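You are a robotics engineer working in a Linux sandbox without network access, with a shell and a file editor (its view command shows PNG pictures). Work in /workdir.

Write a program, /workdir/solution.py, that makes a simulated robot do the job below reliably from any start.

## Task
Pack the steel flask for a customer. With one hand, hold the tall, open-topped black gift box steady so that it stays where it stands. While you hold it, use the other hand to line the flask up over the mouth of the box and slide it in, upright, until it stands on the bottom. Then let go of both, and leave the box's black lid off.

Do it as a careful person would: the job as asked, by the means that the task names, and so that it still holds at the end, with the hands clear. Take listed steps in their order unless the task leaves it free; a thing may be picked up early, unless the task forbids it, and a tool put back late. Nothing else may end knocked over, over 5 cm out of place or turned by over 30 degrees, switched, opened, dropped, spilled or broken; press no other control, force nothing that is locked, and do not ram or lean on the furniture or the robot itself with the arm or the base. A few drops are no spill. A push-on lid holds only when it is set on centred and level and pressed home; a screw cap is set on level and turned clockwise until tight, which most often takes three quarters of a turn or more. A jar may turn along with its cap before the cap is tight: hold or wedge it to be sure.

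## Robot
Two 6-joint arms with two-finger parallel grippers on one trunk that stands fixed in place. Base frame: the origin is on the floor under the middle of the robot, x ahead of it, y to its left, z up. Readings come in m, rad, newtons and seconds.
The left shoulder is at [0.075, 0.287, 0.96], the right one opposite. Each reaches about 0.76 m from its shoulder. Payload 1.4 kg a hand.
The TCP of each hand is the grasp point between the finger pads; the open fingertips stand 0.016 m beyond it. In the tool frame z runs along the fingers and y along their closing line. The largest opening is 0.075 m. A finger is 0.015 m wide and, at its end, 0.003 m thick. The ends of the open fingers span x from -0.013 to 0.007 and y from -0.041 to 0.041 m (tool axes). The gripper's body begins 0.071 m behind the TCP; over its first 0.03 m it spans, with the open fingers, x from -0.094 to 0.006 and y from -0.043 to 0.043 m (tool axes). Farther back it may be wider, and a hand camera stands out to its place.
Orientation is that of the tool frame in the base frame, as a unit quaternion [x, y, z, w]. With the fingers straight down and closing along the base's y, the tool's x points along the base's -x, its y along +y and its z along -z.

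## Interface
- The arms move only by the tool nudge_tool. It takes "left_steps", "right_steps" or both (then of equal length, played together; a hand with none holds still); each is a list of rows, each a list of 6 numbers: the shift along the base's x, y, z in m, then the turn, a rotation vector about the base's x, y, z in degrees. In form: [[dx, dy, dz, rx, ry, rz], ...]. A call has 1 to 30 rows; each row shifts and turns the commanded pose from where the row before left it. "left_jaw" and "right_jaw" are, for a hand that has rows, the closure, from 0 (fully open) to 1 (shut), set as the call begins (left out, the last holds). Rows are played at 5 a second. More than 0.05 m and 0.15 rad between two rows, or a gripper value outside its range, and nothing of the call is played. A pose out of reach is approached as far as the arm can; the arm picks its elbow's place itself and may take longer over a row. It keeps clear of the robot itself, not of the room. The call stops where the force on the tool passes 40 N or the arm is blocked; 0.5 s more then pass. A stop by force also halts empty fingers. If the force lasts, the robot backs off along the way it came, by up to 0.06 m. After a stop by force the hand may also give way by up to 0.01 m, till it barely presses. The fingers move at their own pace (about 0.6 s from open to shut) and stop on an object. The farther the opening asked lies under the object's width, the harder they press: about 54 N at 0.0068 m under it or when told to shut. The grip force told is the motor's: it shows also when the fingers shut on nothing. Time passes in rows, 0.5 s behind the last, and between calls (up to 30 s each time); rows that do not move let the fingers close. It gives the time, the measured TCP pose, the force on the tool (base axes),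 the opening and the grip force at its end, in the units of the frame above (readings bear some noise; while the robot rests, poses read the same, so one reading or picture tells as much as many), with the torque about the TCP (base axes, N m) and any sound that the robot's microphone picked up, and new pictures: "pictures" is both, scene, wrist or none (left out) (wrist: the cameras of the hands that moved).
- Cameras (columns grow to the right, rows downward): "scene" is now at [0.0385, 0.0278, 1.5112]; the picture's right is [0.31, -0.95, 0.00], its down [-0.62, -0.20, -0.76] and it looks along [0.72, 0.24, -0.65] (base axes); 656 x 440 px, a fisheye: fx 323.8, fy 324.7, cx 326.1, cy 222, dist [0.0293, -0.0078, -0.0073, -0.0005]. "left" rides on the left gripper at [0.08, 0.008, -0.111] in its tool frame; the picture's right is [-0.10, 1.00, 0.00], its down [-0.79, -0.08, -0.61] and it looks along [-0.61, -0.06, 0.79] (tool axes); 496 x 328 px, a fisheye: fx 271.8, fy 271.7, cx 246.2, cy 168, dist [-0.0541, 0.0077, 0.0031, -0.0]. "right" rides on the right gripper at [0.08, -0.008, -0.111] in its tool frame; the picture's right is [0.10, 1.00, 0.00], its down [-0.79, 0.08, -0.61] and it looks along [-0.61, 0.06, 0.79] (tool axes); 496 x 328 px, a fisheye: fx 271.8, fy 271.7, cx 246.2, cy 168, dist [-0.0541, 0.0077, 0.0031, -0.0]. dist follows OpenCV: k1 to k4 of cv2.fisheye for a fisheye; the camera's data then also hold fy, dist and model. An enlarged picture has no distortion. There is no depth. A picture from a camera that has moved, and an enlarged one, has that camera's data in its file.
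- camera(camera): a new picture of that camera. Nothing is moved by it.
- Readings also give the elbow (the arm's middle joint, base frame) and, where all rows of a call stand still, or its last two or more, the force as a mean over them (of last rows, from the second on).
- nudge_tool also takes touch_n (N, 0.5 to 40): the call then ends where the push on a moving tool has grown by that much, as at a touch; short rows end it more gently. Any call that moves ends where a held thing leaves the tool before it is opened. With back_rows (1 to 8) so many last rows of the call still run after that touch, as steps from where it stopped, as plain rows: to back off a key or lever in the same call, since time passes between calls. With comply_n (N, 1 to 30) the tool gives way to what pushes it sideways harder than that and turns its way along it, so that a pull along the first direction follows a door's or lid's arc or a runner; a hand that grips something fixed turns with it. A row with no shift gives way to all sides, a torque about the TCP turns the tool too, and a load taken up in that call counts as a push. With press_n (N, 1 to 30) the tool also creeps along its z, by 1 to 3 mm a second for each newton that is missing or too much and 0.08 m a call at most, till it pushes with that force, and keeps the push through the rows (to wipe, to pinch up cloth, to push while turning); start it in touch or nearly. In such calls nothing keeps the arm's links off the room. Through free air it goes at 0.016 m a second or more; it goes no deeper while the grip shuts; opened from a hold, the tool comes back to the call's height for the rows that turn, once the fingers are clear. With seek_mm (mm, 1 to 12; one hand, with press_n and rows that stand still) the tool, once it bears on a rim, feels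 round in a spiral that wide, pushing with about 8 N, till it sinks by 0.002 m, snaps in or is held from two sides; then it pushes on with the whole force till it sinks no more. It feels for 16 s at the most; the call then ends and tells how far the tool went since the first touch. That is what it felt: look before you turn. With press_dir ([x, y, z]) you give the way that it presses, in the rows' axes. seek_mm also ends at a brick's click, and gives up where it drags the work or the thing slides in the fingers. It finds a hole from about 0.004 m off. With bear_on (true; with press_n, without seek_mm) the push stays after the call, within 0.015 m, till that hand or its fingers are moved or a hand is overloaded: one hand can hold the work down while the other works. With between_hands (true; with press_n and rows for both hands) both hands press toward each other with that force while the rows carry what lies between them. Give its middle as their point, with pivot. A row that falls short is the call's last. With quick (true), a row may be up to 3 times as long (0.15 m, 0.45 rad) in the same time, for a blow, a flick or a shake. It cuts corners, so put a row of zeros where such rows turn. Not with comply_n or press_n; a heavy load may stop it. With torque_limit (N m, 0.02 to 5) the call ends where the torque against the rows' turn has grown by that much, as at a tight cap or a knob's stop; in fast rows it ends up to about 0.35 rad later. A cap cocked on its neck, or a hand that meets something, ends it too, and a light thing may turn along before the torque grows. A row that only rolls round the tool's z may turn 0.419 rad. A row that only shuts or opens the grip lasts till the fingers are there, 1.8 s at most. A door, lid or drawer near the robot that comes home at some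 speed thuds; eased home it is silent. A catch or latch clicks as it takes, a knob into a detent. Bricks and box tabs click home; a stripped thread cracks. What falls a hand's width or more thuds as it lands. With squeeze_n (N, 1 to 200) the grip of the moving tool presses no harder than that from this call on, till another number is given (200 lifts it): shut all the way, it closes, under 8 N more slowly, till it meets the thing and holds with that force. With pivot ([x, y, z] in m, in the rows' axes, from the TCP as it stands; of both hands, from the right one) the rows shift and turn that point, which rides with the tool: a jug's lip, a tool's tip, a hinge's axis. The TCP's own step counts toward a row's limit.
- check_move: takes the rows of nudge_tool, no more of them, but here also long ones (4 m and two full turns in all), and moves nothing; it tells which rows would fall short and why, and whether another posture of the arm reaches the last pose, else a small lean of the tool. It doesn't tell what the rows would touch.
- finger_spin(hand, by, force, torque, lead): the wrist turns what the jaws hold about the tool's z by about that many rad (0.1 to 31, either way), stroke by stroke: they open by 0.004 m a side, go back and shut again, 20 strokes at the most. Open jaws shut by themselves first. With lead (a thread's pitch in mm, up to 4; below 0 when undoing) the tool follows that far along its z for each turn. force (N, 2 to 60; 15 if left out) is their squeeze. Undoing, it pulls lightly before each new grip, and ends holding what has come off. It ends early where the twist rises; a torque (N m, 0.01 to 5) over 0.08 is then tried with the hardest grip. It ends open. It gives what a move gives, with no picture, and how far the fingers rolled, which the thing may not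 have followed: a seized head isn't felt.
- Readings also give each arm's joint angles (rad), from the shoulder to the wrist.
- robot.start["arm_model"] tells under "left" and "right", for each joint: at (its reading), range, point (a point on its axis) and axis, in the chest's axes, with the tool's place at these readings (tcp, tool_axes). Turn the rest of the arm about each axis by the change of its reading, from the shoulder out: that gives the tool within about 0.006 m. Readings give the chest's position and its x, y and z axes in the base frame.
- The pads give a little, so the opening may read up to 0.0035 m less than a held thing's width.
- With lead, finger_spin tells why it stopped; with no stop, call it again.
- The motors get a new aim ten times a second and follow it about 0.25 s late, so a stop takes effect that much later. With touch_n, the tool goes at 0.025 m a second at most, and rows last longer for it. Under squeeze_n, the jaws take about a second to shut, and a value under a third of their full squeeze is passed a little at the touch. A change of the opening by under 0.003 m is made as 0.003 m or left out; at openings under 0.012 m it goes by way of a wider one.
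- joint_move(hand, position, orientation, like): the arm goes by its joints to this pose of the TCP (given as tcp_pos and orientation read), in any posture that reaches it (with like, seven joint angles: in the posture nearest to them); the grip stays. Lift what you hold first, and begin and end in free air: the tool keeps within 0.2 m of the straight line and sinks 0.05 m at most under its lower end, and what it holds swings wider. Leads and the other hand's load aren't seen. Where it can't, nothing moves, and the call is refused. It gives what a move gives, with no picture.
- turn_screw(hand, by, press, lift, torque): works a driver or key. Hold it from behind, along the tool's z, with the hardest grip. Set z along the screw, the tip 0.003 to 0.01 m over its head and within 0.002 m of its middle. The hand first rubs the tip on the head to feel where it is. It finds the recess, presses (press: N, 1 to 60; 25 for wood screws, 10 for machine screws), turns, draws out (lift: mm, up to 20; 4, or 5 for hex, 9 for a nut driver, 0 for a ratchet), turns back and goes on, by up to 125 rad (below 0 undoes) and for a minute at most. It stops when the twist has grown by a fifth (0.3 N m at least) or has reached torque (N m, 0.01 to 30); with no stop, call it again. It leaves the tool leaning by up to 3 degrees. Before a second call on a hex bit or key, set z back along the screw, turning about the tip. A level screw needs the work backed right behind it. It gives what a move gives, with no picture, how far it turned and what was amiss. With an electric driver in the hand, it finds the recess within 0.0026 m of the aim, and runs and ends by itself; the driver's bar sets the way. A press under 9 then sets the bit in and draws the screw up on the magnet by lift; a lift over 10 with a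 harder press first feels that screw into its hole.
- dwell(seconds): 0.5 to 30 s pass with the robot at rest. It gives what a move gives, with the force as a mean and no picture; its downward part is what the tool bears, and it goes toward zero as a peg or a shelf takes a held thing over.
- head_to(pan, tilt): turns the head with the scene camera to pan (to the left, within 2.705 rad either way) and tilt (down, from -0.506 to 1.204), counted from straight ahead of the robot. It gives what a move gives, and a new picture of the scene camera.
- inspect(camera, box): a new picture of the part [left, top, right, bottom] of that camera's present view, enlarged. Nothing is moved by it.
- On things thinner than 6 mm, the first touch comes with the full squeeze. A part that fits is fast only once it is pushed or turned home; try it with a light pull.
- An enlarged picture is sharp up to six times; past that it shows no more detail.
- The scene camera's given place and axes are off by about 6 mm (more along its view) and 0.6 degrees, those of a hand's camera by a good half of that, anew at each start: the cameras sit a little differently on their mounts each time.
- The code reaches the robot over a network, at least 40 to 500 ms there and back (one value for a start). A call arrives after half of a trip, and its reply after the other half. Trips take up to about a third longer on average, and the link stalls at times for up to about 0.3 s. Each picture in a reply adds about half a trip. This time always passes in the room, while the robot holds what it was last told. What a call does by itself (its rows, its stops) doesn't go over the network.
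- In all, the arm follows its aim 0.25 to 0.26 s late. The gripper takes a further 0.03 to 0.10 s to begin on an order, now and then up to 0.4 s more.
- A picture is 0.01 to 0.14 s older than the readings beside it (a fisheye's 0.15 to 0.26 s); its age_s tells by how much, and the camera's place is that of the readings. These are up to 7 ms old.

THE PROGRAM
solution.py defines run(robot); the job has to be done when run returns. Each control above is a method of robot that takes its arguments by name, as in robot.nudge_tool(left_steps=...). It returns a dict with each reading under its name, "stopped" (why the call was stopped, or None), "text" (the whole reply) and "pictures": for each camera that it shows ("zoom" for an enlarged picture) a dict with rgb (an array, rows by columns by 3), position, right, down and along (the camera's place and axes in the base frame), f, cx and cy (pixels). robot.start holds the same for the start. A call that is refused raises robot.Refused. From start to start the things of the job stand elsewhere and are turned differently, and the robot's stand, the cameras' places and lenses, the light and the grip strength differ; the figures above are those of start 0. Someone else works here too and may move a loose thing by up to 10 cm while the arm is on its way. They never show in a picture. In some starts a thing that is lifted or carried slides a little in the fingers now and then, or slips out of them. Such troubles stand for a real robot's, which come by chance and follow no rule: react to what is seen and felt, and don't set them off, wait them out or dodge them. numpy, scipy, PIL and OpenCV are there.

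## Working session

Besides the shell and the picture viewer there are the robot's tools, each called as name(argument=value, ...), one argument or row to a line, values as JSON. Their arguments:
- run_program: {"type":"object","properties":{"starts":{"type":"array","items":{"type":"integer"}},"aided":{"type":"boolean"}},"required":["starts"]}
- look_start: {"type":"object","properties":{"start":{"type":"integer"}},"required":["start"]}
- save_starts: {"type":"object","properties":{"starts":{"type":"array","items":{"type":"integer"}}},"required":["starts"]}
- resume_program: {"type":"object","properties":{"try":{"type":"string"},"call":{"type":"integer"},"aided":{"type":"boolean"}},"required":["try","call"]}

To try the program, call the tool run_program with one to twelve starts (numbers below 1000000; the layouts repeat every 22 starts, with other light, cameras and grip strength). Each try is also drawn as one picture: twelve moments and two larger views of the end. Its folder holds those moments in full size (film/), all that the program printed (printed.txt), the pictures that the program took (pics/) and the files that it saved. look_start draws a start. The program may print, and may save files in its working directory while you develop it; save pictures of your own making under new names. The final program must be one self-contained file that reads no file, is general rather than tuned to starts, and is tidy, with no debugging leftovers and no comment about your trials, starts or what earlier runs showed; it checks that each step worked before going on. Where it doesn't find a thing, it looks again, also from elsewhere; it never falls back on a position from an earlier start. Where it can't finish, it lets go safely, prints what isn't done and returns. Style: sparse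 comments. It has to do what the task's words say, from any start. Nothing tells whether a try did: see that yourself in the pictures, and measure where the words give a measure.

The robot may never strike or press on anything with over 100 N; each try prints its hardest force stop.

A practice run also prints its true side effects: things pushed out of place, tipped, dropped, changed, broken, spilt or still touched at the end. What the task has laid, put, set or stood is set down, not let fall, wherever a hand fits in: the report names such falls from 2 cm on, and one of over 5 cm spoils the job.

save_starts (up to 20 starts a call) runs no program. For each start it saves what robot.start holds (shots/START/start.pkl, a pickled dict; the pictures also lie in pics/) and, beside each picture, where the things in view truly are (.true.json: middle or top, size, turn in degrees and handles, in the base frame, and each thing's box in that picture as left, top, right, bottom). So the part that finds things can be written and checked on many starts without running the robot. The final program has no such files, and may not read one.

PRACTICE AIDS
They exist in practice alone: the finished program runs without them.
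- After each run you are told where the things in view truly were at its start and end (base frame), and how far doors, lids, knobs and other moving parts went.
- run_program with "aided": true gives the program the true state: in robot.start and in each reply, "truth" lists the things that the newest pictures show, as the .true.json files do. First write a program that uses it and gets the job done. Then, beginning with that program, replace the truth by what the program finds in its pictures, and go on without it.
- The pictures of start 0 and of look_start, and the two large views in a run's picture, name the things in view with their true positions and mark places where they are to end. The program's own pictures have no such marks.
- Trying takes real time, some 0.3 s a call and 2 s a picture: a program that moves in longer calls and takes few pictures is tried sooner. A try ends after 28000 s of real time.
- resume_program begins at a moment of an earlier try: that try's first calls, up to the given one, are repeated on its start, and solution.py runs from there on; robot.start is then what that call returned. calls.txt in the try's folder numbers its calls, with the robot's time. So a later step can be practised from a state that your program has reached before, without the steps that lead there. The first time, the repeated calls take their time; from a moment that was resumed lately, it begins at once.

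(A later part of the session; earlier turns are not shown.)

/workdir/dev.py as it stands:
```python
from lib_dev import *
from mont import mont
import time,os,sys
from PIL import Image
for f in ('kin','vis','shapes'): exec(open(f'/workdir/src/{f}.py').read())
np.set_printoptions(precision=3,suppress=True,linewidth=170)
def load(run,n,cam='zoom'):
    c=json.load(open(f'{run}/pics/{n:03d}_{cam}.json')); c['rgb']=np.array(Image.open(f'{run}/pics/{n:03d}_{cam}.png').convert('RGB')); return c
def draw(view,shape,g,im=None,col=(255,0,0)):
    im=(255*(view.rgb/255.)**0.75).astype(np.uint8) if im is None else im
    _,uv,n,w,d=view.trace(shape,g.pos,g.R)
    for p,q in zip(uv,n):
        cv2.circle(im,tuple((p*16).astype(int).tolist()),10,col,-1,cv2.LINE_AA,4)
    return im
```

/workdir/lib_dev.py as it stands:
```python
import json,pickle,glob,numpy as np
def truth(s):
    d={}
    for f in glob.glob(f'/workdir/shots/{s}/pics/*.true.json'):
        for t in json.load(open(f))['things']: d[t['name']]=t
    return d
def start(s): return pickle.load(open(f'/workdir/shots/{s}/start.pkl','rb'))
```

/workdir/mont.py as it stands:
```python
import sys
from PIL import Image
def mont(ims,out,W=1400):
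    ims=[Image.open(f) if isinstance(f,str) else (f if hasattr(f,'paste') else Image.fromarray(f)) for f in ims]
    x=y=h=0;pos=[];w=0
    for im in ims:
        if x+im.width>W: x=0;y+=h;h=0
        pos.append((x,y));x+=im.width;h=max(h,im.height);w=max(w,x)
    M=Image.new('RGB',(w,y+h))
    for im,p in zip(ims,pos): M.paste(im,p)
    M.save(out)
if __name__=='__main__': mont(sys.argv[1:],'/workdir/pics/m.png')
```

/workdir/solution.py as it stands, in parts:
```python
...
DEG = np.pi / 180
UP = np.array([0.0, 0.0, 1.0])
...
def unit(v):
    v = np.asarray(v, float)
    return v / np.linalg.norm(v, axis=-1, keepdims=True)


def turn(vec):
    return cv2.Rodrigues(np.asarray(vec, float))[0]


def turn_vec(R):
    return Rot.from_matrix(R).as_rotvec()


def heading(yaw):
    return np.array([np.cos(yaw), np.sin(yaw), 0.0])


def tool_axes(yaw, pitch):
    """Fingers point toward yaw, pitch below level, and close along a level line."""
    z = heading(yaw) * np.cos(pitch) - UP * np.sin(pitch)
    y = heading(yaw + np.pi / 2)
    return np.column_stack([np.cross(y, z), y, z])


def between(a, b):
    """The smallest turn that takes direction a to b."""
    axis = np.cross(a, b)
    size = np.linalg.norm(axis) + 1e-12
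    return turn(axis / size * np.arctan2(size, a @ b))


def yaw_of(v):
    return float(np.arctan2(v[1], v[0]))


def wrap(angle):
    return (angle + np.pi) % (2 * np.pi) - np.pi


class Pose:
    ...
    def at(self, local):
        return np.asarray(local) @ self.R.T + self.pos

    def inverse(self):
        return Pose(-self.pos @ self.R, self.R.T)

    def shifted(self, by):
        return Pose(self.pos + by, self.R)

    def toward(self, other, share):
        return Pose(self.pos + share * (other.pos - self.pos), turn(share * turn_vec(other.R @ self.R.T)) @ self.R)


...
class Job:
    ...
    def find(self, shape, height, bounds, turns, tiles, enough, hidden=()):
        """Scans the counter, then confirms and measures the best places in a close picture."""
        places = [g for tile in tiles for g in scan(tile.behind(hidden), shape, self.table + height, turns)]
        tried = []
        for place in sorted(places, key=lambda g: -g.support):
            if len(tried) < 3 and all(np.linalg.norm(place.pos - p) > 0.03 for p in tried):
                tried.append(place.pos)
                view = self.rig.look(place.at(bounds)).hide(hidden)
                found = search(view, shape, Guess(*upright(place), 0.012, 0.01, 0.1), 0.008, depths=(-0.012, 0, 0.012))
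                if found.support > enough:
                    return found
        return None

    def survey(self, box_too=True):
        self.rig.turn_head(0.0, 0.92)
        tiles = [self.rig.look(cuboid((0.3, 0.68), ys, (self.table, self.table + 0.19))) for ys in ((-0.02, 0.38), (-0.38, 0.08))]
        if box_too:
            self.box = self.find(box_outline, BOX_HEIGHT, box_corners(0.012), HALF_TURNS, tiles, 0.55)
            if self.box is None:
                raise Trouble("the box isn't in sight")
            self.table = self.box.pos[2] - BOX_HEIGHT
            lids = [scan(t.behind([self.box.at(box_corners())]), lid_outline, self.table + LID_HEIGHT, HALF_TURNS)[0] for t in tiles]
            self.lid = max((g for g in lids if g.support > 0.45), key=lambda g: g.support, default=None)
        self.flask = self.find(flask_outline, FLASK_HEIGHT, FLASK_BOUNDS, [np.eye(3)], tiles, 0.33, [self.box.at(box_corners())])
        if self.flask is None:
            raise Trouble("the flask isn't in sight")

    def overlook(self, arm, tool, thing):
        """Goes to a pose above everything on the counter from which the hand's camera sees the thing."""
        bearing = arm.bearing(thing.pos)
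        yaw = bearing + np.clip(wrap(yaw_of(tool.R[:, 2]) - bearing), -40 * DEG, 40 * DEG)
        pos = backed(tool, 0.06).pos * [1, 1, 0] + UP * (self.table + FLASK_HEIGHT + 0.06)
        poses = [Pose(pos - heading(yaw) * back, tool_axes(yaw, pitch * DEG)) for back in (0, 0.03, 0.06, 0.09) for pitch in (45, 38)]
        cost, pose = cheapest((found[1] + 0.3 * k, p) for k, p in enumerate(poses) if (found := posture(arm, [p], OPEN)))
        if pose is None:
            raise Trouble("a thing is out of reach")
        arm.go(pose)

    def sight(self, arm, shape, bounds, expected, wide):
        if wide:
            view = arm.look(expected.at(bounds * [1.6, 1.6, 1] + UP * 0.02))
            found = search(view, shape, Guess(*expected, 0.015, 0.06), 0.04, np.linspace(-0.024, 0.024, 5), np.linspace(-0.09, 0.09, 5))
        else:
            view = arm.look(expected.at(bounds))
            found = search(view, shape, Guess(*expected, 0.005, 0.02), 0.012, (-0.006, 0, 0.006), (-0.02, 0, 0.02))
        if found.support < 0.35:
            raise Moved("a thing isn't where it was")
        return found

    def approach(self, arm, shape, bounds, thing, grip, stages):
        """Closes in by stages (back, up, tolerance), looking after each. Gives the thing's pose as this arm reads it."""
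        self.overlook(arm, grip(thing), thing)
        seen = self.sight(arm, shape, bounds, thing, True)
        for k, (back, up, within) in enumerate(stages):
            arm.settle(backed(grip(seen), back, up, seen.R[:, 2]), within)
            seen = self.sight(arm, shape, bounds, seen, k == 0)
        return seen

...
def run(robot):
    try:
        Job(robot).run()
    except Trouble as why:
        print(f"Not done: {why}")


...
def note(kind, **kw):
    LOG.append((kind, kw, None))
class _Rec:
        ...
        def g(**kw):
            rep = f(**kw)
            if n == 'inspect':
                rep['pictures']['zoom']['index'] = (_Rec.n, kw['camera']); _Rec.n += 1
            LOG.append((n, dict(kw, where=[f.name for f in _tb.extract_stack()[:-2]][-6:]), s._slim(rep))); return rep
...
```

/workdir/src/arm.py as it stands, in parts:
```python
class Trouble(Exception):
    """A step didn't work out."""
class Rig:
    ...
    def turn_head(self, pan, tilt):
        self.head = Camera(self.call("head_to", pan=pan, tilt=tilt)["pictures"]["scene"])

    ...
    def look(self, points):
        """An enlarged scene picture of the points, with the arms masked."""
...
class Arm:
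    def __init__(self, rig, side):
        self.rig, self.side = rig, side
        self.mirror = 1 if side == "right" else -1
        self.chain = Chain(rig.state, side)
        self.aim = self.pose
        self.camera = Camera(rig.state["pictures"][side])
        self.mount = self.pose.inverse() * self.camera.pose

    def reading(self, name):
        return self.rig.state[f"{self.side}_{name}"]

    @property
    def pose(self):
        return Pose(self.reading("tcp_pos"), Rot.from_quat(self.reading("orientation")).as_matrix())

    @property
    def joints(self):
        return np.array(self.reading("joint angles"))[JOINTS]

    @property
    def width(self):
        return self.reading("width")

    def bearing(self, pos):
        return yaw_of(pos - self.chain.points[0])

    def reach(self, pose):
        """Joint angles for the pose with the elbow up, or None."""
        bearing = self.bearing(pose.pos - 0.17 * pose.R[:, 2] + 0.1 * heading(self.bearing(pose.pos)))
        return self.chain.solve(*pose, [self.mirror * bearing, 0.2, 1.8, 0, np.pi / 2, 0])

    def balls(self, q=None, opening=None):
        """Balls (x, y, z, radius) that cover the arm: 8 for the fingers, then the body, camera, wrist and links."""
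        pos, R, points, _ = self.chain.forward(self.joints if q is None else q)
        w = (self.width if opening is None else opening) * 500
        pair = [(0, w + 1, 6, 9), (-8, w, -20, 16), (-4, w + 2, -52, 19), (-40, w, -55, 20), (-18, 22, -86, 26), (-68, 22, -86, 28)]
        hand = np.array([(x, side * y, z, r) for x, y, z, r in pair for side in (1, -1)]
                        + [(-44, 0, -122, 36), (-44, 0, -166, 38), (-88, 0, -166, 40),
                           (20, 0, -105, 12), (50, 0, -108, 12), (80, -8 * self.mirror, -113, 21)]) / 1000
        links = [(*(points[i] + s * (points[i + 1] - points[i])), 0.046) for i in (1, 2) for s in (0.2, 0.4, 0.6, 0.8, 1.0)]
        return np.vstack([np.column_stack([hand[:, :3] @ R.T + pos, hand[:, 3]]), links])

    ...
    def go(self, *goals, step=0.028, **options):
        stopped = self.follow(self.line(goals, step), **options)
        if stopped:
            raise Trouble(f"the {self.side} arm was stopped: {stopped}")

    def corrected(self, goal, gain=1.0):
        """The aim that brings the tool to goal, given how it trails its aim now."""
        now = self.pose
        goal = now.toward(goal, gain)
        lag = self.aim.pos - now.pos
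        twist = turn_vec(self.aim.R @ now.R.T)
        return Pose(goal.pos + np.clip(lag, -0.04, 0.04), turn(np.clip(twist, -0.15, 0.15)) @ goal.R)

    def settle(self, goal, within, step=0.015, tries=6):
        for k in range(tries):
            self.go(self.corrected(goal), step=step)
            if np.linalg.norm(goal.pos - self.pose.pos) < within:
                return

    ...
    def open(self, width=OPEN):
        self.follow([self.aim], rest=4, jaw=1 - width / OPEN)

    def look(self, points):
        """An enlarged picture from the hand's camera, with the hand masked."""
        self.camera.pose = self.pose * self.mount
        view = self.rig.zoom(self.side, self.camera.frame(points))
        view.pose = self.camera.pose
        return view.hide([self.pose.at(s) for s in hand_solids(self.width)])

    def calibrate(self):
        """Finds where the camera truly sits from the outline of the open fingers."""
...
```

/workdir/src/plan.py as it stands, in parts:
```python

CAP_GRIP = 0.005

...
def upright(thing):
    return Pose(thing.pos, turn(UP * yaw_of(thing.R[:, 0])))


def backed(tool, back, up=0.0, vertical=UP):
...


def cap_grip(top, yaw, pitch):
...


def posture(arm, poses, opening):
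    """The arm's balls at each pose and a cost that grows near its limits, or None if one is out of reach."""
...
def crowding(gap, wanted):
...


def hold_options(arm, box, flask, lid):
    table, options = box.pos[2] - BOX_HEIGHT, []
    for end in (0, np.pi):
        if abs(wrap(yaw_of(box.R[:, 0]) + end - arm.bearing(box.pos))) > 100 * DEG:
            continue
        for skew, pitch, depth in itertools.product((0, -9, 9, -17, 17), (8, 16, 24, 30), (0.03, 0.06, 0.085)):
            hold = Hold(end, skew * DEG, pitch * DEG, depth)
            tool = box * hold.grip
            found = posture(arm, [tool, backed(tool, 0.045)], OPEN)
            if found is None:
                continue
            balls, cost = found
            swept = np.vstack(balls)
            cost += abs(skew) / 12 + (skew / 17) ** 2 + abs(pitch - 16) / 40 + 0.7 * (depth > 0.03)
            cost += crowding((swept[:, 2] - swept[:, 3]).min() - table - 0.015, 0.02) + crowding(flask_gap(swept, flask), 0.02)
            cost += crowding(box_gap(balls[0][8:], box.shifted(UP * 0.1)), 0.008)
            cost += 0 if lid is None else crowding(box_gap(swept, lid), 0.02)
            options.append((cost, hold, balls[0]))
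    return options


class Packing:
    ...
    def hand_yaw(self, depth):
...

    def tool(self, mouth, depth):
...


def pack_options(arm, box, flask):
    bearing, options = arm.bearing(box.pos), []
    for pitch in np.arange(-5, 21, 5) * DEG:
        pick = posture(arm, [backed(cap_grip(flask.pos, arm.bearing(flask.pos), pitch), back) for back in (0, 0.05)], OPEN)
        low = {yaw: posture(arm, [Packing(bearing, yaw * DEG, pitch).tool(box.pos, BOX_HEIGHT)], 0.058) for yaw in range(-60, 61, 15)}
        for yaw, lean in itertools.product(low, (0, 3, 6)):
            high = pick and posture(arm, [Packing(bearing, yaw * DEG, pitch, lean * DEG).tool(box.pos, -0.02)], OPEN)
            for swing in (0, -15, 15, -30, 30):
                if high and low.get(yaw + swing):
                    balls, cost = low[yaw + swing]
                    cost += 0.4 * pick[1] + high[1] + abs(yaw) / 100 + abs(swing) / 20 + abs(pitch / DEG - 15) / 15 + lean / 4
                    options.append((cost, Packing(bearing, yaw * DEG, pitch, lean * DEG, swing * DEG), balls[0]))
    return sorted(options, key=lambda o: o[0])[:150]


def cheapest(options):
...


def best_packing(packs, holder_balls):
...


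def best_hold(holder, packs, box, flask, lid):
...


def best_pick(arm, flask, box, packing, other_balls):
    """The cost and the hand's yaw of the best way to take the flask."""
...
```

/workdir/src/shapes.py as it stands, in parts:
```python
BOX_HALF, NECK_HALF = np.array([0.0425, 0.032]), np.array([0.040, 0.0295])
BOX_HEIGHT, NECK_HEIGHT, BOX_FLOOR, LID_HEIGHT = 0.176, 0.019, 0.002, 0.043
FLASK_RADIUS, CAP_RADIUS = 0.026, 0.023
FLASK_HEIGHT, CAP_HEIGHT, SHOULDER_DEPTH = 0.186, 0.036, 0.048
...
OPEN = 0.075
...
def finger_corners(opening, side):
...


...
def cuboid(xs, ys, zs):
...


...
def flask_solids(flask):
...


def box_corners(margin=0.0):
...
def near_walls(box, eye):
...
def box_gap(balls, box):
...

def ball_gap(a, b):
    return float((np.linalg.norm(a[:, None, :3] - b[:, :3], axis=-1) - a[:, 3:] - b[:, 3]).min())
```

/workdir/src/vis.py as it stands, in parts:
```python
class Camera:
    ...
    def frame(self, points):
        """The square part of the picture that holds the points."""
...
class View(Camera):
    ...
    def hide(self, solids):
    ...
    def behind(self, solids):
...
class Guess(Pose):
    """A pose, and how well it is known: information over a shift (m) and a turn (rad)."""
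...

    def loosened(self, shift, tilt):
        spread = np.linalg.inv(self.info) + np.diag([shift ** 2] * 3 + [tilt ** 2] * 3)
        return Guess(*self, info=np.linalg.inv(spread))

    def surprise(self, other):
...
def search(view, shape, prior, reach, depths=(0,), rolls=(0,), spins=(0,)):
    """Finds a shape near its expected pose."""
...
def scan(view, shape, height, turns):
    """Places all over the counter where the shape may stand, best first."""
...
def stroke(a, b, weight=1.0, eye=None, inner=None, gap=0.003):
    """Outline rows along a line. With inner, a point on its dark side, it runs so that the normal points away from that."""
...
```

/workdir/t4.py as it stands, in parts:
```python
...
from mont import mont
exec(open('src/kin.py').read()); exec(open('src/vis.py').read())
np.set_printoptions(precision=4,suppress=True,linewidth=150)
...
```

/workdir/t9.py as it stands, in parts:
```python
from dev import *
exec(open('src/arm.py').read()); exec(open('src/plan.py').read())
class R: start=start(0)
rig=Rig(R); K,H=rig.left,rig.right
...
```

```bash
cd /workdir && python3 - <<'E'
import re
def sub(path,a,b):
    s=open(path).read(); assert s.count(a)==1,(path,a,s.count(a)); open(path,'w').write(s.replace(a,b))
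sub('src/vis.py','''    def loosened(self, shift, tilt):
        spread = np.linalg.inv(self.info) + np.diag([shift ** 2] * 3 + [tilt ** 2] * 3)
        return Guess(*self, info=np.linalg.inv(spread))
''','''    def loosened(self, shift, tilt, way):
        """The same guess with more doubt, the most of it along way."""
        way = np.r_[way, 0, 0, 0]
        spread = np.linalg.inv(self.info) + np.diag([shift ** 2] * 3 + [tilt ** 2] * 3) + np.outer(way, way)
        return Guess(*self, info=np.linalg.inv(spread))

    def carried(self, frame):
        both = np.kron(np.eye(2), frame.R)
        return Guess(*(frame * self), info=both @ self.info @ both.T)
''')
sub('src/arm.py','''        self.aim = self.pose
        self.camera =''','''        self.aim = self.pose
        self.error = Pose(np.zeros(3))
        self.camera =''')
sub('src/arm.py','''    @property
    def joints(self):''','''    @property
    def to_scene(self):
        """Takes a pose as this arm reads it to that pose as the scene camera sees it."""
        return self.pose * self.error * self.pose.inverse()

    def register(self, read, seen):
        self.error = self.pose.inverse() * seen * read.inverse() * self.pose

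    @property
    def joints(self):''')
sub('src/arm.py','''        w = (self.width if opening is None else opening) * 500
        pair = [(0, w + 1, 6, 9), (-8, w, -20, 16), (-4, w + 2, -52, 19), (-40, w, -55, 20), (-18, 22, -86, 26), (-68, 22, -86, 28)]
''','''        w = (self.width if opening is None else opening) * 500
        pair = [(0, w + 1, 6, 9), (-8, w, -20, 16), (-4, w + 2, -52, 19), (-40, w, -55, 20),
                (-18, 22, -86, 26), (-62, 22, -86, 27), (-83, 34, -82, 16)]
''')
sub('src/arm.py','''[np.column_stack([hand[:, :3] @ R.T + pos, hand[:, 3]]), links]''','''[np.column_stack([(Pose(pos, R) * self.error).at(hand[:, :3]), hand[:, 3]]), links]''')
sub('src/plan.py','CAP_GRIP = 0.005','CAP_GRIP, HOVER = 0.015, 0.022')
sub('src/plan.py','''            cost += abs(skew) / 12 + (skew / 17) ** 2 + abs(pitch - 16) / 40 + 0.7 * (depth > 0.03)
''','''            cost += abs(skew) / 12 + (skew / 17) ** 2 + abs(pitch - 16) / 40 + blind * (depth > 0.03)
''')
sub('src/plan.py','''    table, options = box.pos[2] - BOX_HEIGHT, []
''','''    table, options = box.pos[2] - BOX_HEIGHT, []
    # From a low hold the hand's camera can't see the flask come in, which matters unless the head looks the long way.
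    blind = 0.5 + 2 * abs(np.sin(yaw_of(box.R[:, 0]) - yaw_of(box.pos)))
''')
sub('src/plan.py','.tool(box.pos, -0.02)]','.tool(box.pos, -HOVER)]')
sub('src/shapes.py','''def ball_gap(a, b):''','''def flask_balls(flask):
    return np.column_stack([flask.at(-UP * np.linspace(0.02, FLASK_HEIGHT - 0.008, 7)[:, None]), np.full(7, FLASK_RADIUS + 0.002)])


def ball_gap(a, b):''')
s=open('src/plan.py').read()
s+='''

def best_route(arm, flask, grip, packing, box, other_balls):
    """Tool poses that lift the flask and bring it beside the mouth, clear of the box and the other hand."""
    over, options = packing.tool(box.pos, -HOVER), []
    lifted, held = grip.shifted(UP * (over.pos[2] - grip.pos[2])), grip.inverse() * flask
    for angle, wide in itertools.product(np.arange(-120, 121, 20) * DEG, (0.1, 0.16)):
        way = -heading(packing.bearing + angle)
        stops = [lifted, over.shifted(way * wide), over.shifted(way * 0.095), over]
        tools = [a.toward(b, share) for a, b, n in zip(stops, stops[1:], (8, 2, 3)) for share in np.arange(1, n + 1) / n][:-1]
        found = posture(arm, tools, 2 * CAP_RADIUS)
        if found:
            arms, loads = np.vstack(found[0]), [flask_balls(tool * held) for tool in tools]
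            cost = found[1] + 3 * sum(np.linalg.norm(a.pos - b.pos) for a, b in zip(stops, stops[1:]))
            cost += 3 * crowding(ball_gap(np.vstack(loads[:10]), other_balls), 0.06) + 2 * crowding(ball_gap(np.vstack(loads[10:]), other_balls), 0.03)
            cost += 2 * crowding(box_gap(np.vstack(loads[:10]), box.shifted(UP * 0.05)), 0.025) + 2 * crowding(ball_gap(arms, other_balls), 0.04)
            options.append((cost, stops[:3]))
    return cheapest(options)
'''
open('src/plan.py','w').write(s)
E
cat > src/job.py <<'E'


BOX_SQUEEZE, FLASK_SQUEEZE = 12, 60
ATTEMPTS = 6
HALF_TURNS = [turn(UP * a) for a in np.arange(8) * np.pi / 8]
FLASK_BOUNDS = cuboid((-0.036, 0.036), (-0.036, 0.036), (0.008, -FLASK_HEIGHT - 0.008))
CAP_BOUNDS = cuboid((-0.03, 0.03), (-0.03, 0.03), (0.006, -0.08))
MOUTH_BOUNDS = cuboid((-0.045, 0.045), (-0.036, 0.036), (-0.07, 0.05))
FOOT = -UP * FLASK_HEIGHT


def like(flask, other):
    """The flask's pose, spun about its own axis to agree with the other."""
    return Pose(flask.pos, between(other.R[:, 2], flask.R[:, 2]) @ other.R)


class Job:
    def __init__(self, robot):
        self.rig = Rig(robot)
        self.holder, self.packer = self.rig.right, self.rig.left
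        self.box = self.flask = self.lid = None
        self.table = 0.8
        self.steadied = False
        self.held = None

    def get_ready(self, arm):
        now = arm.pose
        arm.go(Pose(now.pos + UP * 0.03, tool_axes(0, 82 * DEG)), Pose(now.pos + UP * 0.1, tool_axes(0, 55 * DEG)), rest=0, step=0.03)
        arm.go(self.parking(arm))
        arm.calibrate()

    def parking(self, arm):
        yaw = -arm.mirror * 22 * DEG
        return Pose(arm.chain.points[0] * [1, 1, 0] + 0.36 * heading(yaw) + UP * 1.16, tool_axes(yaw, 12 * DEG))

    def withdraw(self, arm):
        park = self.parking(arm)
        if np.linalg.norm(arm.pose.pos - park.pos) > 0.03:
            clear = backed(arm.aim, 0.055)
            arm.go(clear, step=0.014, rest=0)
            high = clear.shifted(UP * max(0, self.table + 0.33 - clear.pos[2]))
            arm.go(high, park, jaw=0.0)
        arm.error = Pose(np.zeros(3))

    def find(self, shape, height, bounds, turns, tiles, enough, hidden=()):
        """Scans the counter, then confirms and measures the best places in a close picture."""
        places = [g for tile in tiles for g in scan(tile.behind(hidden), shape, self.table + height, turns)]
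        tried = []
        for place in sorted(places, key=lambda g: -g.support):
            if len(tried) < 3 and all(np.linalg.norm(place.pos - p) > 0.03 for p in tried):
                tried.append(place.pos)
                view = self.rig.look(place.at(bounds)).hide(hidden)
                found = search(view, shape, Guess(*upright(place), 0.012, 0.01, 0.1), 0.008, depths=(-0.012, 0, 0.012))
                if found.support > enough:
                    return found
        return None

    def survey(self):
        self.rig.turn_head(0.0, 0.92)
        tiles = [self.rig.look(cuboid((0.3, 0.68), ys, (self.table, self.table + 0.19))) for ys in ((-0.02, 0.38), (-0.38, 0.08))]
        if not self.steadied:
            self.box = self.find(box_outline, BOX_HEIGHT, box_corners(0.012), HALF_TURNS, tiles, 0.55)
            if self.box is None:
                raise Trouble("the box isn't in sight")
            self.table = self.box.pos[2] - BOX_HEIGHT
            lids = [scan(t.behind([self.box.at(box_corners())]), lid_outline, self.table + LID_HEIGHT, HALF_TURNS)[0] for t in tiles]
            self.lid = max((g for g in lids if g.support > 0.45), key=lambda g: g.support, default=None)
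        self.flask = self.find(flask_outline, FLASK_HEIGHT, FLASK_BOUNDS, [np.eye(3)], tiles, 0.33, [self.box.at(box_corners())])
        if self.flask is None:
            raise Trouble("the flask isn't in sight")

    def overlook(self, arm, tool, thing):
        """Goes to a pose above everything on the counter from which the hand's camera sees the thing."""
        bearing = arm.bearing(thing.pos)
        yaw = bearing + np.clip(wrap(yaw_of(tool.R[:, 2]) - bearing), -40 * DEG, 40 * DEG)
        pos = backed(tool, 0.06).pos * [1, 1, 0] + UP * (self.table + FLASK_HEIGHT + 0.06)
        poses = [Pose(pos - heading(yaw) * back, tool_axes(yaw, pitch * DEG)) for back in (0, 0.03, 0.06, 0.09) for pitch in (45, 38)]
        cost, pose = cheapest((found[1] + 0.3 * k, p) for k, p in enumerate(poses) if (found := posture(arm, [p], OPEN)))
        if pose is None:
            raise Trouble("a thing is out of reach")
        arm.go(pose)

    def sight(self, arm, shape, bounds, expected, wide):
        if wide:
            view = arm.look(expected.at(bounds * [1.6, 1.6, 1] + UP * 0.02))
            found = search(view, shape, Guess(*expected, 0.015, 0.06), 0.04, np.linspace(-0.024, 0.024, 5), np.linspace(-0.09, 0.09, 5))
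        else:
            view = arm.look(expected.at(bounds))
            found = search(view, shape, Guess(*expected, 0.005, 0.02), 0.012, (-0.006, 0, 0.006), (-0.02, 0, 0.02))
        if found.support < 0.38:
            raise Trouble("a thing isn't where it was")
        return found

    def approach(self, arm, shape, bounds, thing, grip, stages):
        """Closes in by stages (back, up, tolerance), looking after each. Gives the thing's pose as this arm reads it."""
        self.overlook(arm, grip(thing), thing)
        seen = self.sight(arm, shape, bounds, thing, True)
        for k, (back, up, within) in enumerate(stages):
            arm.settle(backed(grip(seen), back, up, seen.R[:, 2]), within)
            seen = self.sight(arm, shape, bounds, seen, k == 0)
        return seen

    def hold_box(self):
        arm = self.holder
        _, hold = best_hold(arm, pack_options(self.packer, self.box, self.flask), upright(self.box), self.flask, self.lid)
        if hold is None:
            raise Trouble("the box is out of reach")
        note('hold', skew=hold.skew / DEG, pitch=hold.pitch / DEG, depth=hold.depth)
        stages = [(0.055, 0.015, 0.02), (0.036, 0, 0.002), (0, 0, 0.0015)]
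        seen = self.approach(arm, box_outline, box_corners(0.006), self.box, lambda box: box * hold.grip, stages)
        arm.grip(BOX_SQUEEZE)
        if not 0.058 < arm.width < 0.074:
            raise Trouble("the fingers missed the box")
        self.gripped_box = self.sight(arm, box_outline, box_corners(0.006), seen, False)
        if np.linalg.norm((self.gripped_box.pos - self.box.pos)[:2]) > 0.018:
            self.box = upright(self.gripped_box.shifted(UP * (self.box.pos[2] - self.gripped_box.pos[2])))
        arm.register(self.gripped_box, self.box)
        view = self.rig.look(self.box.at(box_corners(0.025)))
        self.box = search(view, box_outline, Guess(*self.box, (0.01, 0.01, 0.001), 0.004, 0.06), 0.025)
        if self.box.support < 0.35:
            raise Trouble("the held box isn't in sight")
        arm.register(self.gripped_box, self.box)
        self.stand, self.steadied = self.box, True

    def take_flask(self):
        arm, other = self.packer, self.holder.balls()
        _, self.packing = best_packing(pack_options(arm, self.box, self.flask), other)
        yaw = self.packing and best_pick(arm, self.flask, self.box, self.packing, other)[1]
        if yaw is None:
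            raise Trouble("the flask is out of reach")
        cost, self.route = best_route(arm, self.flask, cap_grip(self.flask.pos, yaw, self.packing.pitch), self.packing, self.box, other)
        note('packing', route=cost, **{k: v / DEG for k, v in vars(self.packing).items()})
        if self.route is None:
            raise Trouble("the flask can't be brought over the box")

        def grip(flask):
            return Pose(flask.pos, between(UP, flask.R[:, 2])) * cap_grip(np.zeros(3), yaw, self.packing.pitch)

        stages = [(0.06, 0.02, 0.02), (0.03, 0.002, 0.006), (0, 0, 0.0015)]
        seen = self.approach(arm, flask_outline, CAP_BOUNDS, self.flask, grip, stages)
        if np.linalg.norm(grip(seen).pos - arm.pose.pos) > 0.003:
            arm.settle(grip(seen), 0.0015)
        arm.grip(FLASK_SQUEEZE)
        if not self.has_flask():
            raise Trouble("the fingers missed the flask")
        seen = self.sight(arm, flask_outline, CAP_BOUNDS, seen, False)
        self.held = arm.pose.inverse() * seen
        self.picked = arm.aim
        arm.register(seen, like(Pose([*seen.pos[:2], self.table + FLASK_HEIGHT], self.stand.R), seen))

    def has_flask(self):
        return abs(self.packer.width - 2 * CAP_RADIUS) < 0.004

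    def flask_now(self):
        return self.packer.pose * self.packer.error * self.held

    def foot(self):
        """Where the flask's foot is, in the box's axes from the middle of its mouth."""
        return self.box.inverse().at(self.flask_now().at(FOOT))

    def check_grip(self):
        """Measures how the flask sits in the fingers."""
        arm = self.packer
        if not self.has_flask():
            raise Trouble("the flask has left the fingers")
        expected = arm.pose * self.held
        view = arm.look(expected.at(CAP_BOUNDS)).hide([(arm.to_scene.inverse() * self.box).at(box_corners(0.004))])
        seen = search(view, flask_outline, Guess(*expected, 0.003, 0.03), 0.014)
        if seen.support < 0.4:
            swung = [arm.pose * Pose(np.zeros(3), turn([0, angle * DEG, 0])) * self.held for angle in (-24, -16, -8, 0, 8, 16, 24)]
            seen = max((search(view, flask_outline, Guess(*pose, 0.006, 0.06), 0.02, (-0.006, 0, 0.006)) for pose in swung), key=lambda g: g.support)
        if seen.support > 0.33:
            self.held = arm.pose.inverse() * like(seen, expected)
        note('held', tcp=self.held.inverse().pos * 1000, top=self.held.pos * 1000, axis=self.held.R[1:, 2] / DEG)

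    def measure(self, wide=False):
        """Finds the held flask against the box with the scene camera and the holding hand's camera."""
        self.check_grip()
        expected = self.flask_now()
        view = self.rig.look(np.vstack([expected.at(FLASK_BOUNDS), self.box.at(box_corners(0.006))]))
        box = search(view.behind(flask_solids(expected)), box_outline, Guess(*self.box, (0.003, 0.003, 0.0005), 0.01, 0.03), 0.008)
        self.box = box if box.support > 0.35 else self.box
        view = view.behind(near_walls(self.box, view.origin))
        ray = unit(expected.at(FOOT) - view.origin)
        flask = search(view, flask_outline, Guess(*expected, 0.004, 0.02), 0.008)
        if wide or flask.support < 0.3:
            flask = search(view, flask_outline, Guess(*expected, (0.012, 0.012, 0.006), 0.04), 0.03, (-0.012, 0, 0.012), np.linspace(-0.08, 0.08, 7))
        if flask.support < 0.25:
            raise Trouble("the held flask isn't in sight")
        note('rel', by='scene', foot=(self.box.inverse() * flask).at(FOOT) * 1000, tilt=(self.box.inverse() * flask).R[:2, 2] / DEG)
        if not wide:
            flask = self.side_look(flask.loosened(0.0006, 0.003, 0.003 * ray))
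            note('rel', by='side', foot=(self.box.inverse() * flask).at(FOOT) * 1000, tilt=(self.box.inverse() * flask).R[:2, 2] / DEG)
        self.packer.register(self.packer.pose * self.held, like(flask, expected))

    def side_look(self, flask):
        view = self.holder.look(self.gripped_box.at(MOUTH_BOUNDS))
        box = search(view, box_outline, Guess(*self.gripped_box, 0.002, 0.006, 0.02), 0.005)
        if box.support < 0.4:
            return flask
        to_holder = box * self.box.inverse()
        side = search(view.behind([box.at(box_corners())]), flask_outline, flask.carried(to_holder), 0.006)
        return to_holder.inverse() * side if side.support > 0.42 else flask

    def goal(self, depth, aside=0.0, slack=0.0):
        """The tool's reading that has the foot that deep in the box. A tilt within slack is left as it is."""
        now = self.packer.pose * self.packer.error
        axis = between(UP, self.stand.R[:, 2]) @ self.packing.axis(depth)
        R = between(now.R @ self.held.R[:, 2], axis) @ now.R
        R = turn(axis * wrap(self.packing.hand_yaw(depth) + np.pi / 2 - yaw_of(R[:, 1]))) @ R
        change = turn_vec(R @ now.R.T)
        R = turn(change * max(0, 1 - slack / (np.linalg.norm(change) + 1e-9))) @ now.R
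        return Pose(self.box.at([0, aside, -depth]) - R @ self.held.at(FOOT), R) * self.packer.error.inverse()

    def carry(self):
        arm = self.packer
        lifted, wide, beside = (pose * arm.error.inverse() for pose in self.route)
        arm.go(arm.aim.shifted(UP * 0.035), step=0.012)
        self.check_grip()
        arm.go(arm.aim.shifted(UP * (lifted.pos[2] - arm.pose.pos[2])), arm.corrected(wide), arm.corrected(beside))
        self.measure(wide=True)
        arm.go(arm.aim.shifted(UP * max(0, HOVER - self.foot()[2])), arm.corrected(self.goal(-HOVER)), step=0.012)
        self.measure()

    def line_up(self, aside):
        """Sinks toward the rim in short steps while it centres the foot over the mouth."""
        arm = self.packer
        for k in range(10):
            along, across, height = self.foot()
            centred = abs(along) < 0.005 and abs(across - aside) < 0.0009 + 0.0001 * k
            if centred and height < 0.011:
                return
            for _ in range(3):
                arm.go(arm.corrected(self.goal(-max(0.008, height - 0.007), aside, 0.012), 0.85), step=0.008)
                if abs(self.foot()[1] - aside) < 0.001:
                    break
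            self.measure()

    def enter(self):
        arm = self.packer
        for aside in (0, 0, 0.002, -0.002, 0.004, -0.004):
            self.line_up(aside)
            arm.go(arm.corrected(self.goal(0.014, aside, 0.02)), step=0.004)
            if self.foot()[2] > -0.011:
                arm.go(arm.aim.shifted(-UP * 0.009), step=0.004)
            self.measure()
            along, across, height = self.foot()
            if height < -0.009 and abs(along) < 0.02 and abs(across) < 0.012:
                return
            note('blocked', foot=self.foot() * 1000)
            arm.go(arm.aim.shifted(UP * 0.04), step=0.008)
            self.measure()
        raise Trouble("the flask won't enter the box")

    def mouth_look(self):
        """Finds the mouth with the packing hand's camera. Gives how far the cap's top stands above it."""
        arm = self.packer
        expected = arm.to_scene.inverse() * self.box
        view = arm.look(expected.at(MOUTH_BOUNDS))
        box = search(view, box_outline, Guess(*expected, 0.004, 0.008, 0.04), 0.012, (-0.005, 0, 0.005))
        if box.support > 0.4:
            arm.register(box, self.box)
        flask = search(view.behind([box.at(box_corners())]), flask_outline, Guess(*(arm.pose * self.held), 0.003, 0.01), 0.006)
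        note('mouth', top=(box.inverse() * flask).pos * 1000, foot=self.foot() * 1000)

    def lower(self):
        arm = self.packer
        for depth in (0.05, 0.09, 0.125, 0.15):
            arm.go(arm.corrected(self.goal(depth)), step=0.006)
            if depth < 0.1:
                self.measure()
            else:
                self.mouth_look()
        fingers = np.vstack([stroke(*finger_corners(arm.width, side)[[k, 5]])[:, :3] for side in (1, -1) for k in (2, 3)])
        fingers = (self.box.inverse() * arm.pose * arm.error).at(fingers)
        over_rim = fingers[(np.abs(fingers[:, :2]) > NECK_HALF - 0.003).any(1) & (np.abs(fingers[:, :2]) < NECK_HALF + 0.002).all(1), 2]
        left = BOX_HEIGHT - BOX_FLOOR + self.foot()[2]
        note('end', left=left * 1000, rim=min(over_rim, default=1.0) * 1000)
        drop = min([left, *over_rim])
        arm.go(Pose([*arm.aim.pos[:2], arm.pose.pos[2] - drop], arm.aim.R), step=0.004)
        self.mouth_look()
        self.rig.look(self.box.at(MOUTH_BOUNDS))
        arm.grip(1)
        self.mouth_look()
        self.rig.look(self.box.at(MOUTH_BOUNDS))

    def let_go(self):
        self.packer.open(0.052)
        self.rig.look(self.box.at(MOUTH_BOUNDS))
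        self.packer.go(self.packer.aim.shifted(UP * 0.04), step=0.01)
        self.withdraw(self.packer)
        self.holder.open()
        self.steadied = False
        self.withdraw(self.holder)
        self.rig.look(self.box.at(box_corners(0.02)))

    def regroup(self):
        if self.has_flask():
            raise Trouble("holding")
        self.packer.open()
        self.withdraw(self.packer)
        if not self.steadied:
            self.holder.open()
            self.withdraw(self.holder)

    def run(self):
        self.get_ready(self.holder)
        self.get_ready(self.packer)
        for _ in range(4):
            try:
                self.survey()
                if not self.steadied:
                    self.hold_box()
                self.take_flask()
                self.carry()
                self.enter()
                self.lower()
                self.let_go()
                return
            except Trouble as why:
                print(f"Starting over: {why}")
                self.regroup()


def run(robot):
    try:
        Job(robot).run()
    except Trouble as why:
        print(f"Not done: {why}")
E
cat > build.sh <<'E'
#!/bin/bash
cd /workdir
if [ "$1" = dev ]; then cat src/{kin,vis,shapes,arm,plan,job,rec}.py > solution.py
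else cat src/{kin,vis,shapes,arm,plan,job}.py | grep -v "^ *note(" > solution.py; fi
python3 -c "import solution"; wc -l solution.py
E
./build.sh dev
cat >> t9.py <<'E'
    t0=time.time(); c4,r=best_route(K,flask,cap_grip(flask.pos,y,p.pitch),p,box,balls); print('    route',round(c4,1),[((q.pos-box.pos)[:2]*1000).round() for q in r],f'{time.time()-t0:.1f}s')
E
python3 t9.py
```

```text
1147 solution.py
0 by 81 | c 5.5 skew -9 p 16 d 0.03 pack 4.5 y0 p0 l6 s0 gap 51 pick 0.3 2s
    route 1.2 [array([-190.,  354.]), array([  4., 110.]), array([  3., 105.])] 0.3s
1 by 52 | c 0.9 skew 0 p 8 d 0.03 pack 0.9 y-30 p15 l0 s0 gap 50 pick 0.0 1s
    route 0.7 [array([-43., 191.]), array([-38.,  92.]), array([-36.,  88.])] 0.3s
2 by 70 | c 0.3 skew 0 p 16 d 0.03 pack 0.8 y-45 p10 l0 s0 gap 82 pick 0.0 1s
    route 0.6 [array([-26., 162.]), array([39., 92.]), array([37., 88.])] 0.3s
3 by -18 | c 2.8 skew 0 p 8 d 0.06 pack 1.4 y-45 p15 l0 s-15 gap 32 pick 0.0 1s
    route 1.2 [array([-48., 249.]), array([15., 99.]), array([15., 94.])] 0.4s
4 by 41 | c 1.1 skew 0 p 8 d 0.03 pack 1.3 y-30 p15 l0 s-15 gap 54 pick 0.0 1s
    route 0.8 [array([-198.,   99.]), array([-36.,  93.]), array([-34.,  89.])] 0.4s
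5 by 70 | c 0.4 skew 0 p 16 d 0.03 pack 1.2 y-15 p15 l0 s0 gap 57 pick 0.0 1s
    route 0.7 [array([  8., 196.]), array([45., 89.]), array([43., 85.])] 0.3s
6 by 80 | c 0.2 skew 0 p 8 d 0.03 pack 0.3 y0 p15 l0 s0 gap 57 pick 0.2 1s
    route 0.4 [array([-28., 101.]), array([14., 99.]), array([14., 94.])] 0.3s
7 by 2 | c 1.6 skew 0 p 8 d 0.06 pack 0.5 y-45 p15 l0 s0 gap 37 pick 0.0 1s
    route 0.5 [array([ 73., 104.]), array([14., 99.]), array([13., 94.])] 0.3s
8 by -15 | c 2.6 skew 0 p 8 d 0.06 pack 0.9 y-60 p15 l0 s0 gap 34 pick 0.0 1s
    route 33.8 [array([  8., 188.]), array([-117., -109.]), array([-70., -65.])] 0.4s
9 by 60 | c 0.5 skew 0 p 8 d 0.03 pack 0.5 y0 p15 l0 s0 gap 51 pick 0.0 1s
    route 1.1 [array([ 30., 334.]), array([35., 94.]), array([34., 89.])] 0.3s
10 by -40 | c 6.2 skew 17 p 16 d 0.06 pack 2.2 y-45 p20 l0 s-15 gap 25 pick 0.0 1s
    route 1.7 [array([ 16., 269.]), array([27., 96.]), array([26., 91.])] 0.4s
11 by 0 | c 1.5 skew 0 p 8 d 0.06 pack 0.5 y-45 p15 l0 s0 gap 38 pick 0.0 1s
    route 0.6 [array([117., 109.]), array([20., 98.]), array([19., 93.])] 0.4s
12 by -3 | c 5.1 skew 9 p 24 d 0.03 pack 4.0 y-15 p0 l0 s-30 gap 43 pick 0.0 2s
    route 1.3 [array([117., 432.]), array([16., 99.]), array([16., 94.])] 0.3s
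13 by 64 | c 0.7 skew 0 p 8 d 0.03 pack 0.9 y-15 p20 l0 s0 gap 59 pick 0.0 1s
    route 0.7 [array([-159.,  186.]), array([-76.,  64.]), array([-73.,  61.])] 0.3s
14 by 56 | c 0.4 skew 0 p 8 d 0.03 pack 0.4 y-15 p15 l0 s0 gap 56 pick 0.0 1s
    route 0.8 [array([-35., 226.]), array([-70.,  72.]), array([-66.,  68.])] 0.3s
15 by -7 | c 1.5 skew 9 p 16 d 0.03 pack 0.6 y-45 p15 l0 s0 gap 45 pick 0.0 1s
    route 0.9 [array([ 94., 278.]), array([48., 88.]), array([45., 83.])] 0.4s
16 by 51 | c 1.0 skew 0 p 8 d 0.03 pack 1.1 y-15 p15 l3 s0 gap 55 pick 0.0 1s
    route 1.0 [array([-89., 319.]), array([-70.,  84.]), array([-66.,  80.])] 0.3s
17 by 45 | c 0.7 skew 0 p 8 d 0.03 pack 0.7 y-30 p15 l0 s0 gap 53 pick 0.0 1s
    route 0.7 [array([ 62., 208.]), array([75., 66.]), array([71., 63.])] 0.3s
18 by 12 | c 1.8 skew 9 p 24 d 0.03 pack 0.5 y-45 p15 l0 s0 gap 55 pick 0.0 1s
    route 0.9 [array([144., 262.]), array([10., 99.]), array([10., 94.])] 0.3s
19 by -11 | c 1.5 skew 0 p 16 d 0.06 pack 0.9 y-60 p10 l0 s0 gap 45 pick 0.0 1s
    route 14.6 [array([166., 207.]), array([-32.,  95.]), array([-30.,  90.])] 0.4s
20 by 56 | c 0.5 skew 0 p 16 d 0.03 pack 1.2 y-45 p15 l0 s0 gap 76 pick 0.0 1s
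    route 1.2 [array([ 29., 352.]), array([38., 92.]), array([36., 88.])] 0.4s
21 by 43 | c 0.9 skew 0 p 8 d 0.03 pack 0.8 y-45 p15 l0 s0 gap 53 pick 0.0 1s
    route 0.8 [array([-97., 233.]), array([-42.,  91.]), array([-40.,  86.])] 0.3s
```

```bash
cd /workdir && cat > t10.py <<'E'
from dev import *
exec(open('src/arm.py').read()); exec(open('src/plan.py').read())
class R: start=start(0)
rig=Rig(R); K,H=rig.left,rig.right
for s in map(int,sys.argv[1:]):
    T=truth(s); P=lambda n,h:Pose(np.array(T[n]['centre'])+UP*h/2,turn(UP*T[n]['yaw']*DEG)) if n in T else None
    box,flask,lid=P('tall gift box',.176),P('steel flask',.186),P('black box lid',.043)
    packs=pack_options(K,box,flask); c,h=best_hold(H,packs,box,flask,lid); balls=H.balls(H.reach(box*h.grip),0.066)
    print(s,'holder',H.reach(box*h.grip))
    _,pb=best_packing(packs,balls)
    for c,p,b in packs[:4]+[x for x in packs if x[1] is pb]:
        print(f' {c:.2f} y{p.yaw/DEG:.0f} p{p.pitch/DEG:.0f} fing {ball_gap(b[:8],balls)*1000:.0f} body {ball_gap(b[8:],balls)*1000:.0f}',K.reach(p.tool(box.pos,-0.022)),K.reach(p.tool(box.pos,0.176)))
E
python3 t10.py 5 8 20 0 12
```

```text
5 holder [ 0.246  0.383  1.997 -0.337  0.65  -0.387]
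 0.00 y0 p15 fing 4 body 43 [0.645 0.28  1.287 0.266 1.571 0.   ] [ 0.645  0.389  1.952 -0.509  1.571  0.   ]
 0.15 y-15 p15 fing 6 body 56 [ 0.552  0.312  1.24   0.297  1.229 -0.096] [ 0.552  0.411  1.915 -0.477  1.229 -0.096]
 0.15 y15 p15 fing 3 body 25 [0.738 0.312 1.239 0.297 1.913 0.096] [ 0.738  0.411  1.915 -0.477  1.913  0.096]
 0.30 y-30 p15 fing 4 body 66 [ 0.473  0.413  1.083  0.411  0.903 -0.213] [ 0.473  0.473  1.803 -0.369  0.903 -0.213]
 0.15 y-15 p15 fing 6 body 56 [ 0.552  0.312  1.24   0.297  1.229 -0.096] [ 0.552  0.411  1.915 -0.477  1.229 -0.096]
8 holder [ 1.053  0.549  1.989 -0.46   2.851  0.489]
 0.00 y0 p15 fing 1 body -17 [ 0.647 -0.016  1.632  0.216  1.571  0.   ] [ 0.647  0.145  2.286 -0.598  1.571  0.   ]
 0.15 y-15 p15 fing 4 body -17 [ 0.534  0.014  1.597  0.24   1.209 -0.101] [ 0.534  0.168  2.252 -0.569  1.209 -0.101]
 0.15 y15 p15 fing -1 body -29 [0.76  0.014 1.597 0.24  1.932 0.102] [ 0.76   0.168  2.252 -0.569  1.932  0.102]
 0.30 y-30 p15 fing -2 body -5 [ 0.44   0.102  1.485  0.329  0.87  -0.228] [ 0.44   0.232  2.15  -0.466  0.87  -0.228]
 0.87 y-60 p15 fing 11 body 33 [ 0.341  0.596  0.662  1.205  0.339 -0.863] [ 0.341  0.488  1.646  0.329  0.339 -0.863]
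20 holder [ 0.205 -0.3    2.717 -0.465  0.836 -0.262]
 0.02 y0 p15 fing 4 body 45 [0.916 0.106 1.472 0.254 1.571 0.   ] [ 0.916  0.229  2.144 -0.54   1.571  0.   ]
 0.17 y-15 p15 fing 6 body 57 [ 0.812  0.137  1.432  0.281  1.218 -0.099] [ 0.812  0.252  2.109 -0.51   1.218 -0.099]
 0.17 y15 p15 fing 3 body 27 [1.02  0.137 1.432 0.281 1.924 0.099] [ 1.02   0.252  2.109 -0.51   1.924  0.099]
 0.32 y-30 p15 fing 4 body 67 [ 0.725  0.229  1.305  0.379  0.885 -0.221] [ 0.725  0.315  2.004 -0.407  0.885 -0.221]
 0.47 y-45 p15 fing 7 body 75 [ 0.663  0.397  1.038  0.621  0.588 -0.414] [ 0.663  0.415  1.818 -0.177  0.588 -0.414]
0 holder [-0.093  0.83   1.149  0.508  0.355 -0.885]
 4.01 y0 p0 fing 8 body 50 [ 0.699  0.887  0.672 -0.093  1.571  0.   ] [ 0.699  1.048  1.059 -0.537  1.571  0.   ]
 4.76 y0 p0 fing 8 body 60 [ 0.699  0.887  0.672 -0.093  1.571  0.   ] [ 0.624  1.085  0.987 -0.502  1.234  0.   ]
 4.76 y0 p0 fing 2 body 37 [ 0.699  0.887  0.672 -0.093  1.571  0.   ] [ 0.774  1.086  0.987 -0.502  1.908 -0.   ]
 5.07 y-15 p0 fing 8 body 60 [ 0.621  0.964  0.527 -0.027  1.231  0.009] [ 0.624  1.085  0.987 -0.502  1.234  0.   ]
 4.01 y0 p0 fing 8 body 50 [ 0.699  0.887  0.672 -0.093  1.571  0.   ] [ 0.699  1.048  1.059 -0.537  1.571  0.   ]
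12 holder [-0.05  -0.53   2.795 -0.27   1.43  -0.063]
 1.00 y0 p0 fing -21 body -8 [ 1.038  0.781  0.795 -0.006  1.571  0.   ] [ 1.038  0.902  1.385 -0.717  1.571  0.   ]
 1.30 y-15 p0 fing -14 body 12 [0.957 0.838 0.695 0.038 1.228 0.   ] [ 0.957  0.93   1.332 -0.691  1.228  0.   ]
 1.30 y15 p0 fing -20 body -29 [ 1.119  0.838  0.694  0.038  1.914 -0.   ] [ 1.119  0.93   1.331 -0.691  1.914 -0.   ]
 1.42 y0 p5 fing -16 body -11 [1.038 0.745 0.825 0.035 1.571 0.   ] [ 1.038  0.883  1.331 -0.556  1.571  0.   ]
 2.80 y-15 p0 fing 5 body 42 [0.957 0.838 0.695 0.038 1.228 0.   ] [ 0.836  1.186  0.828 -0.444  0.583  0.   ]
```

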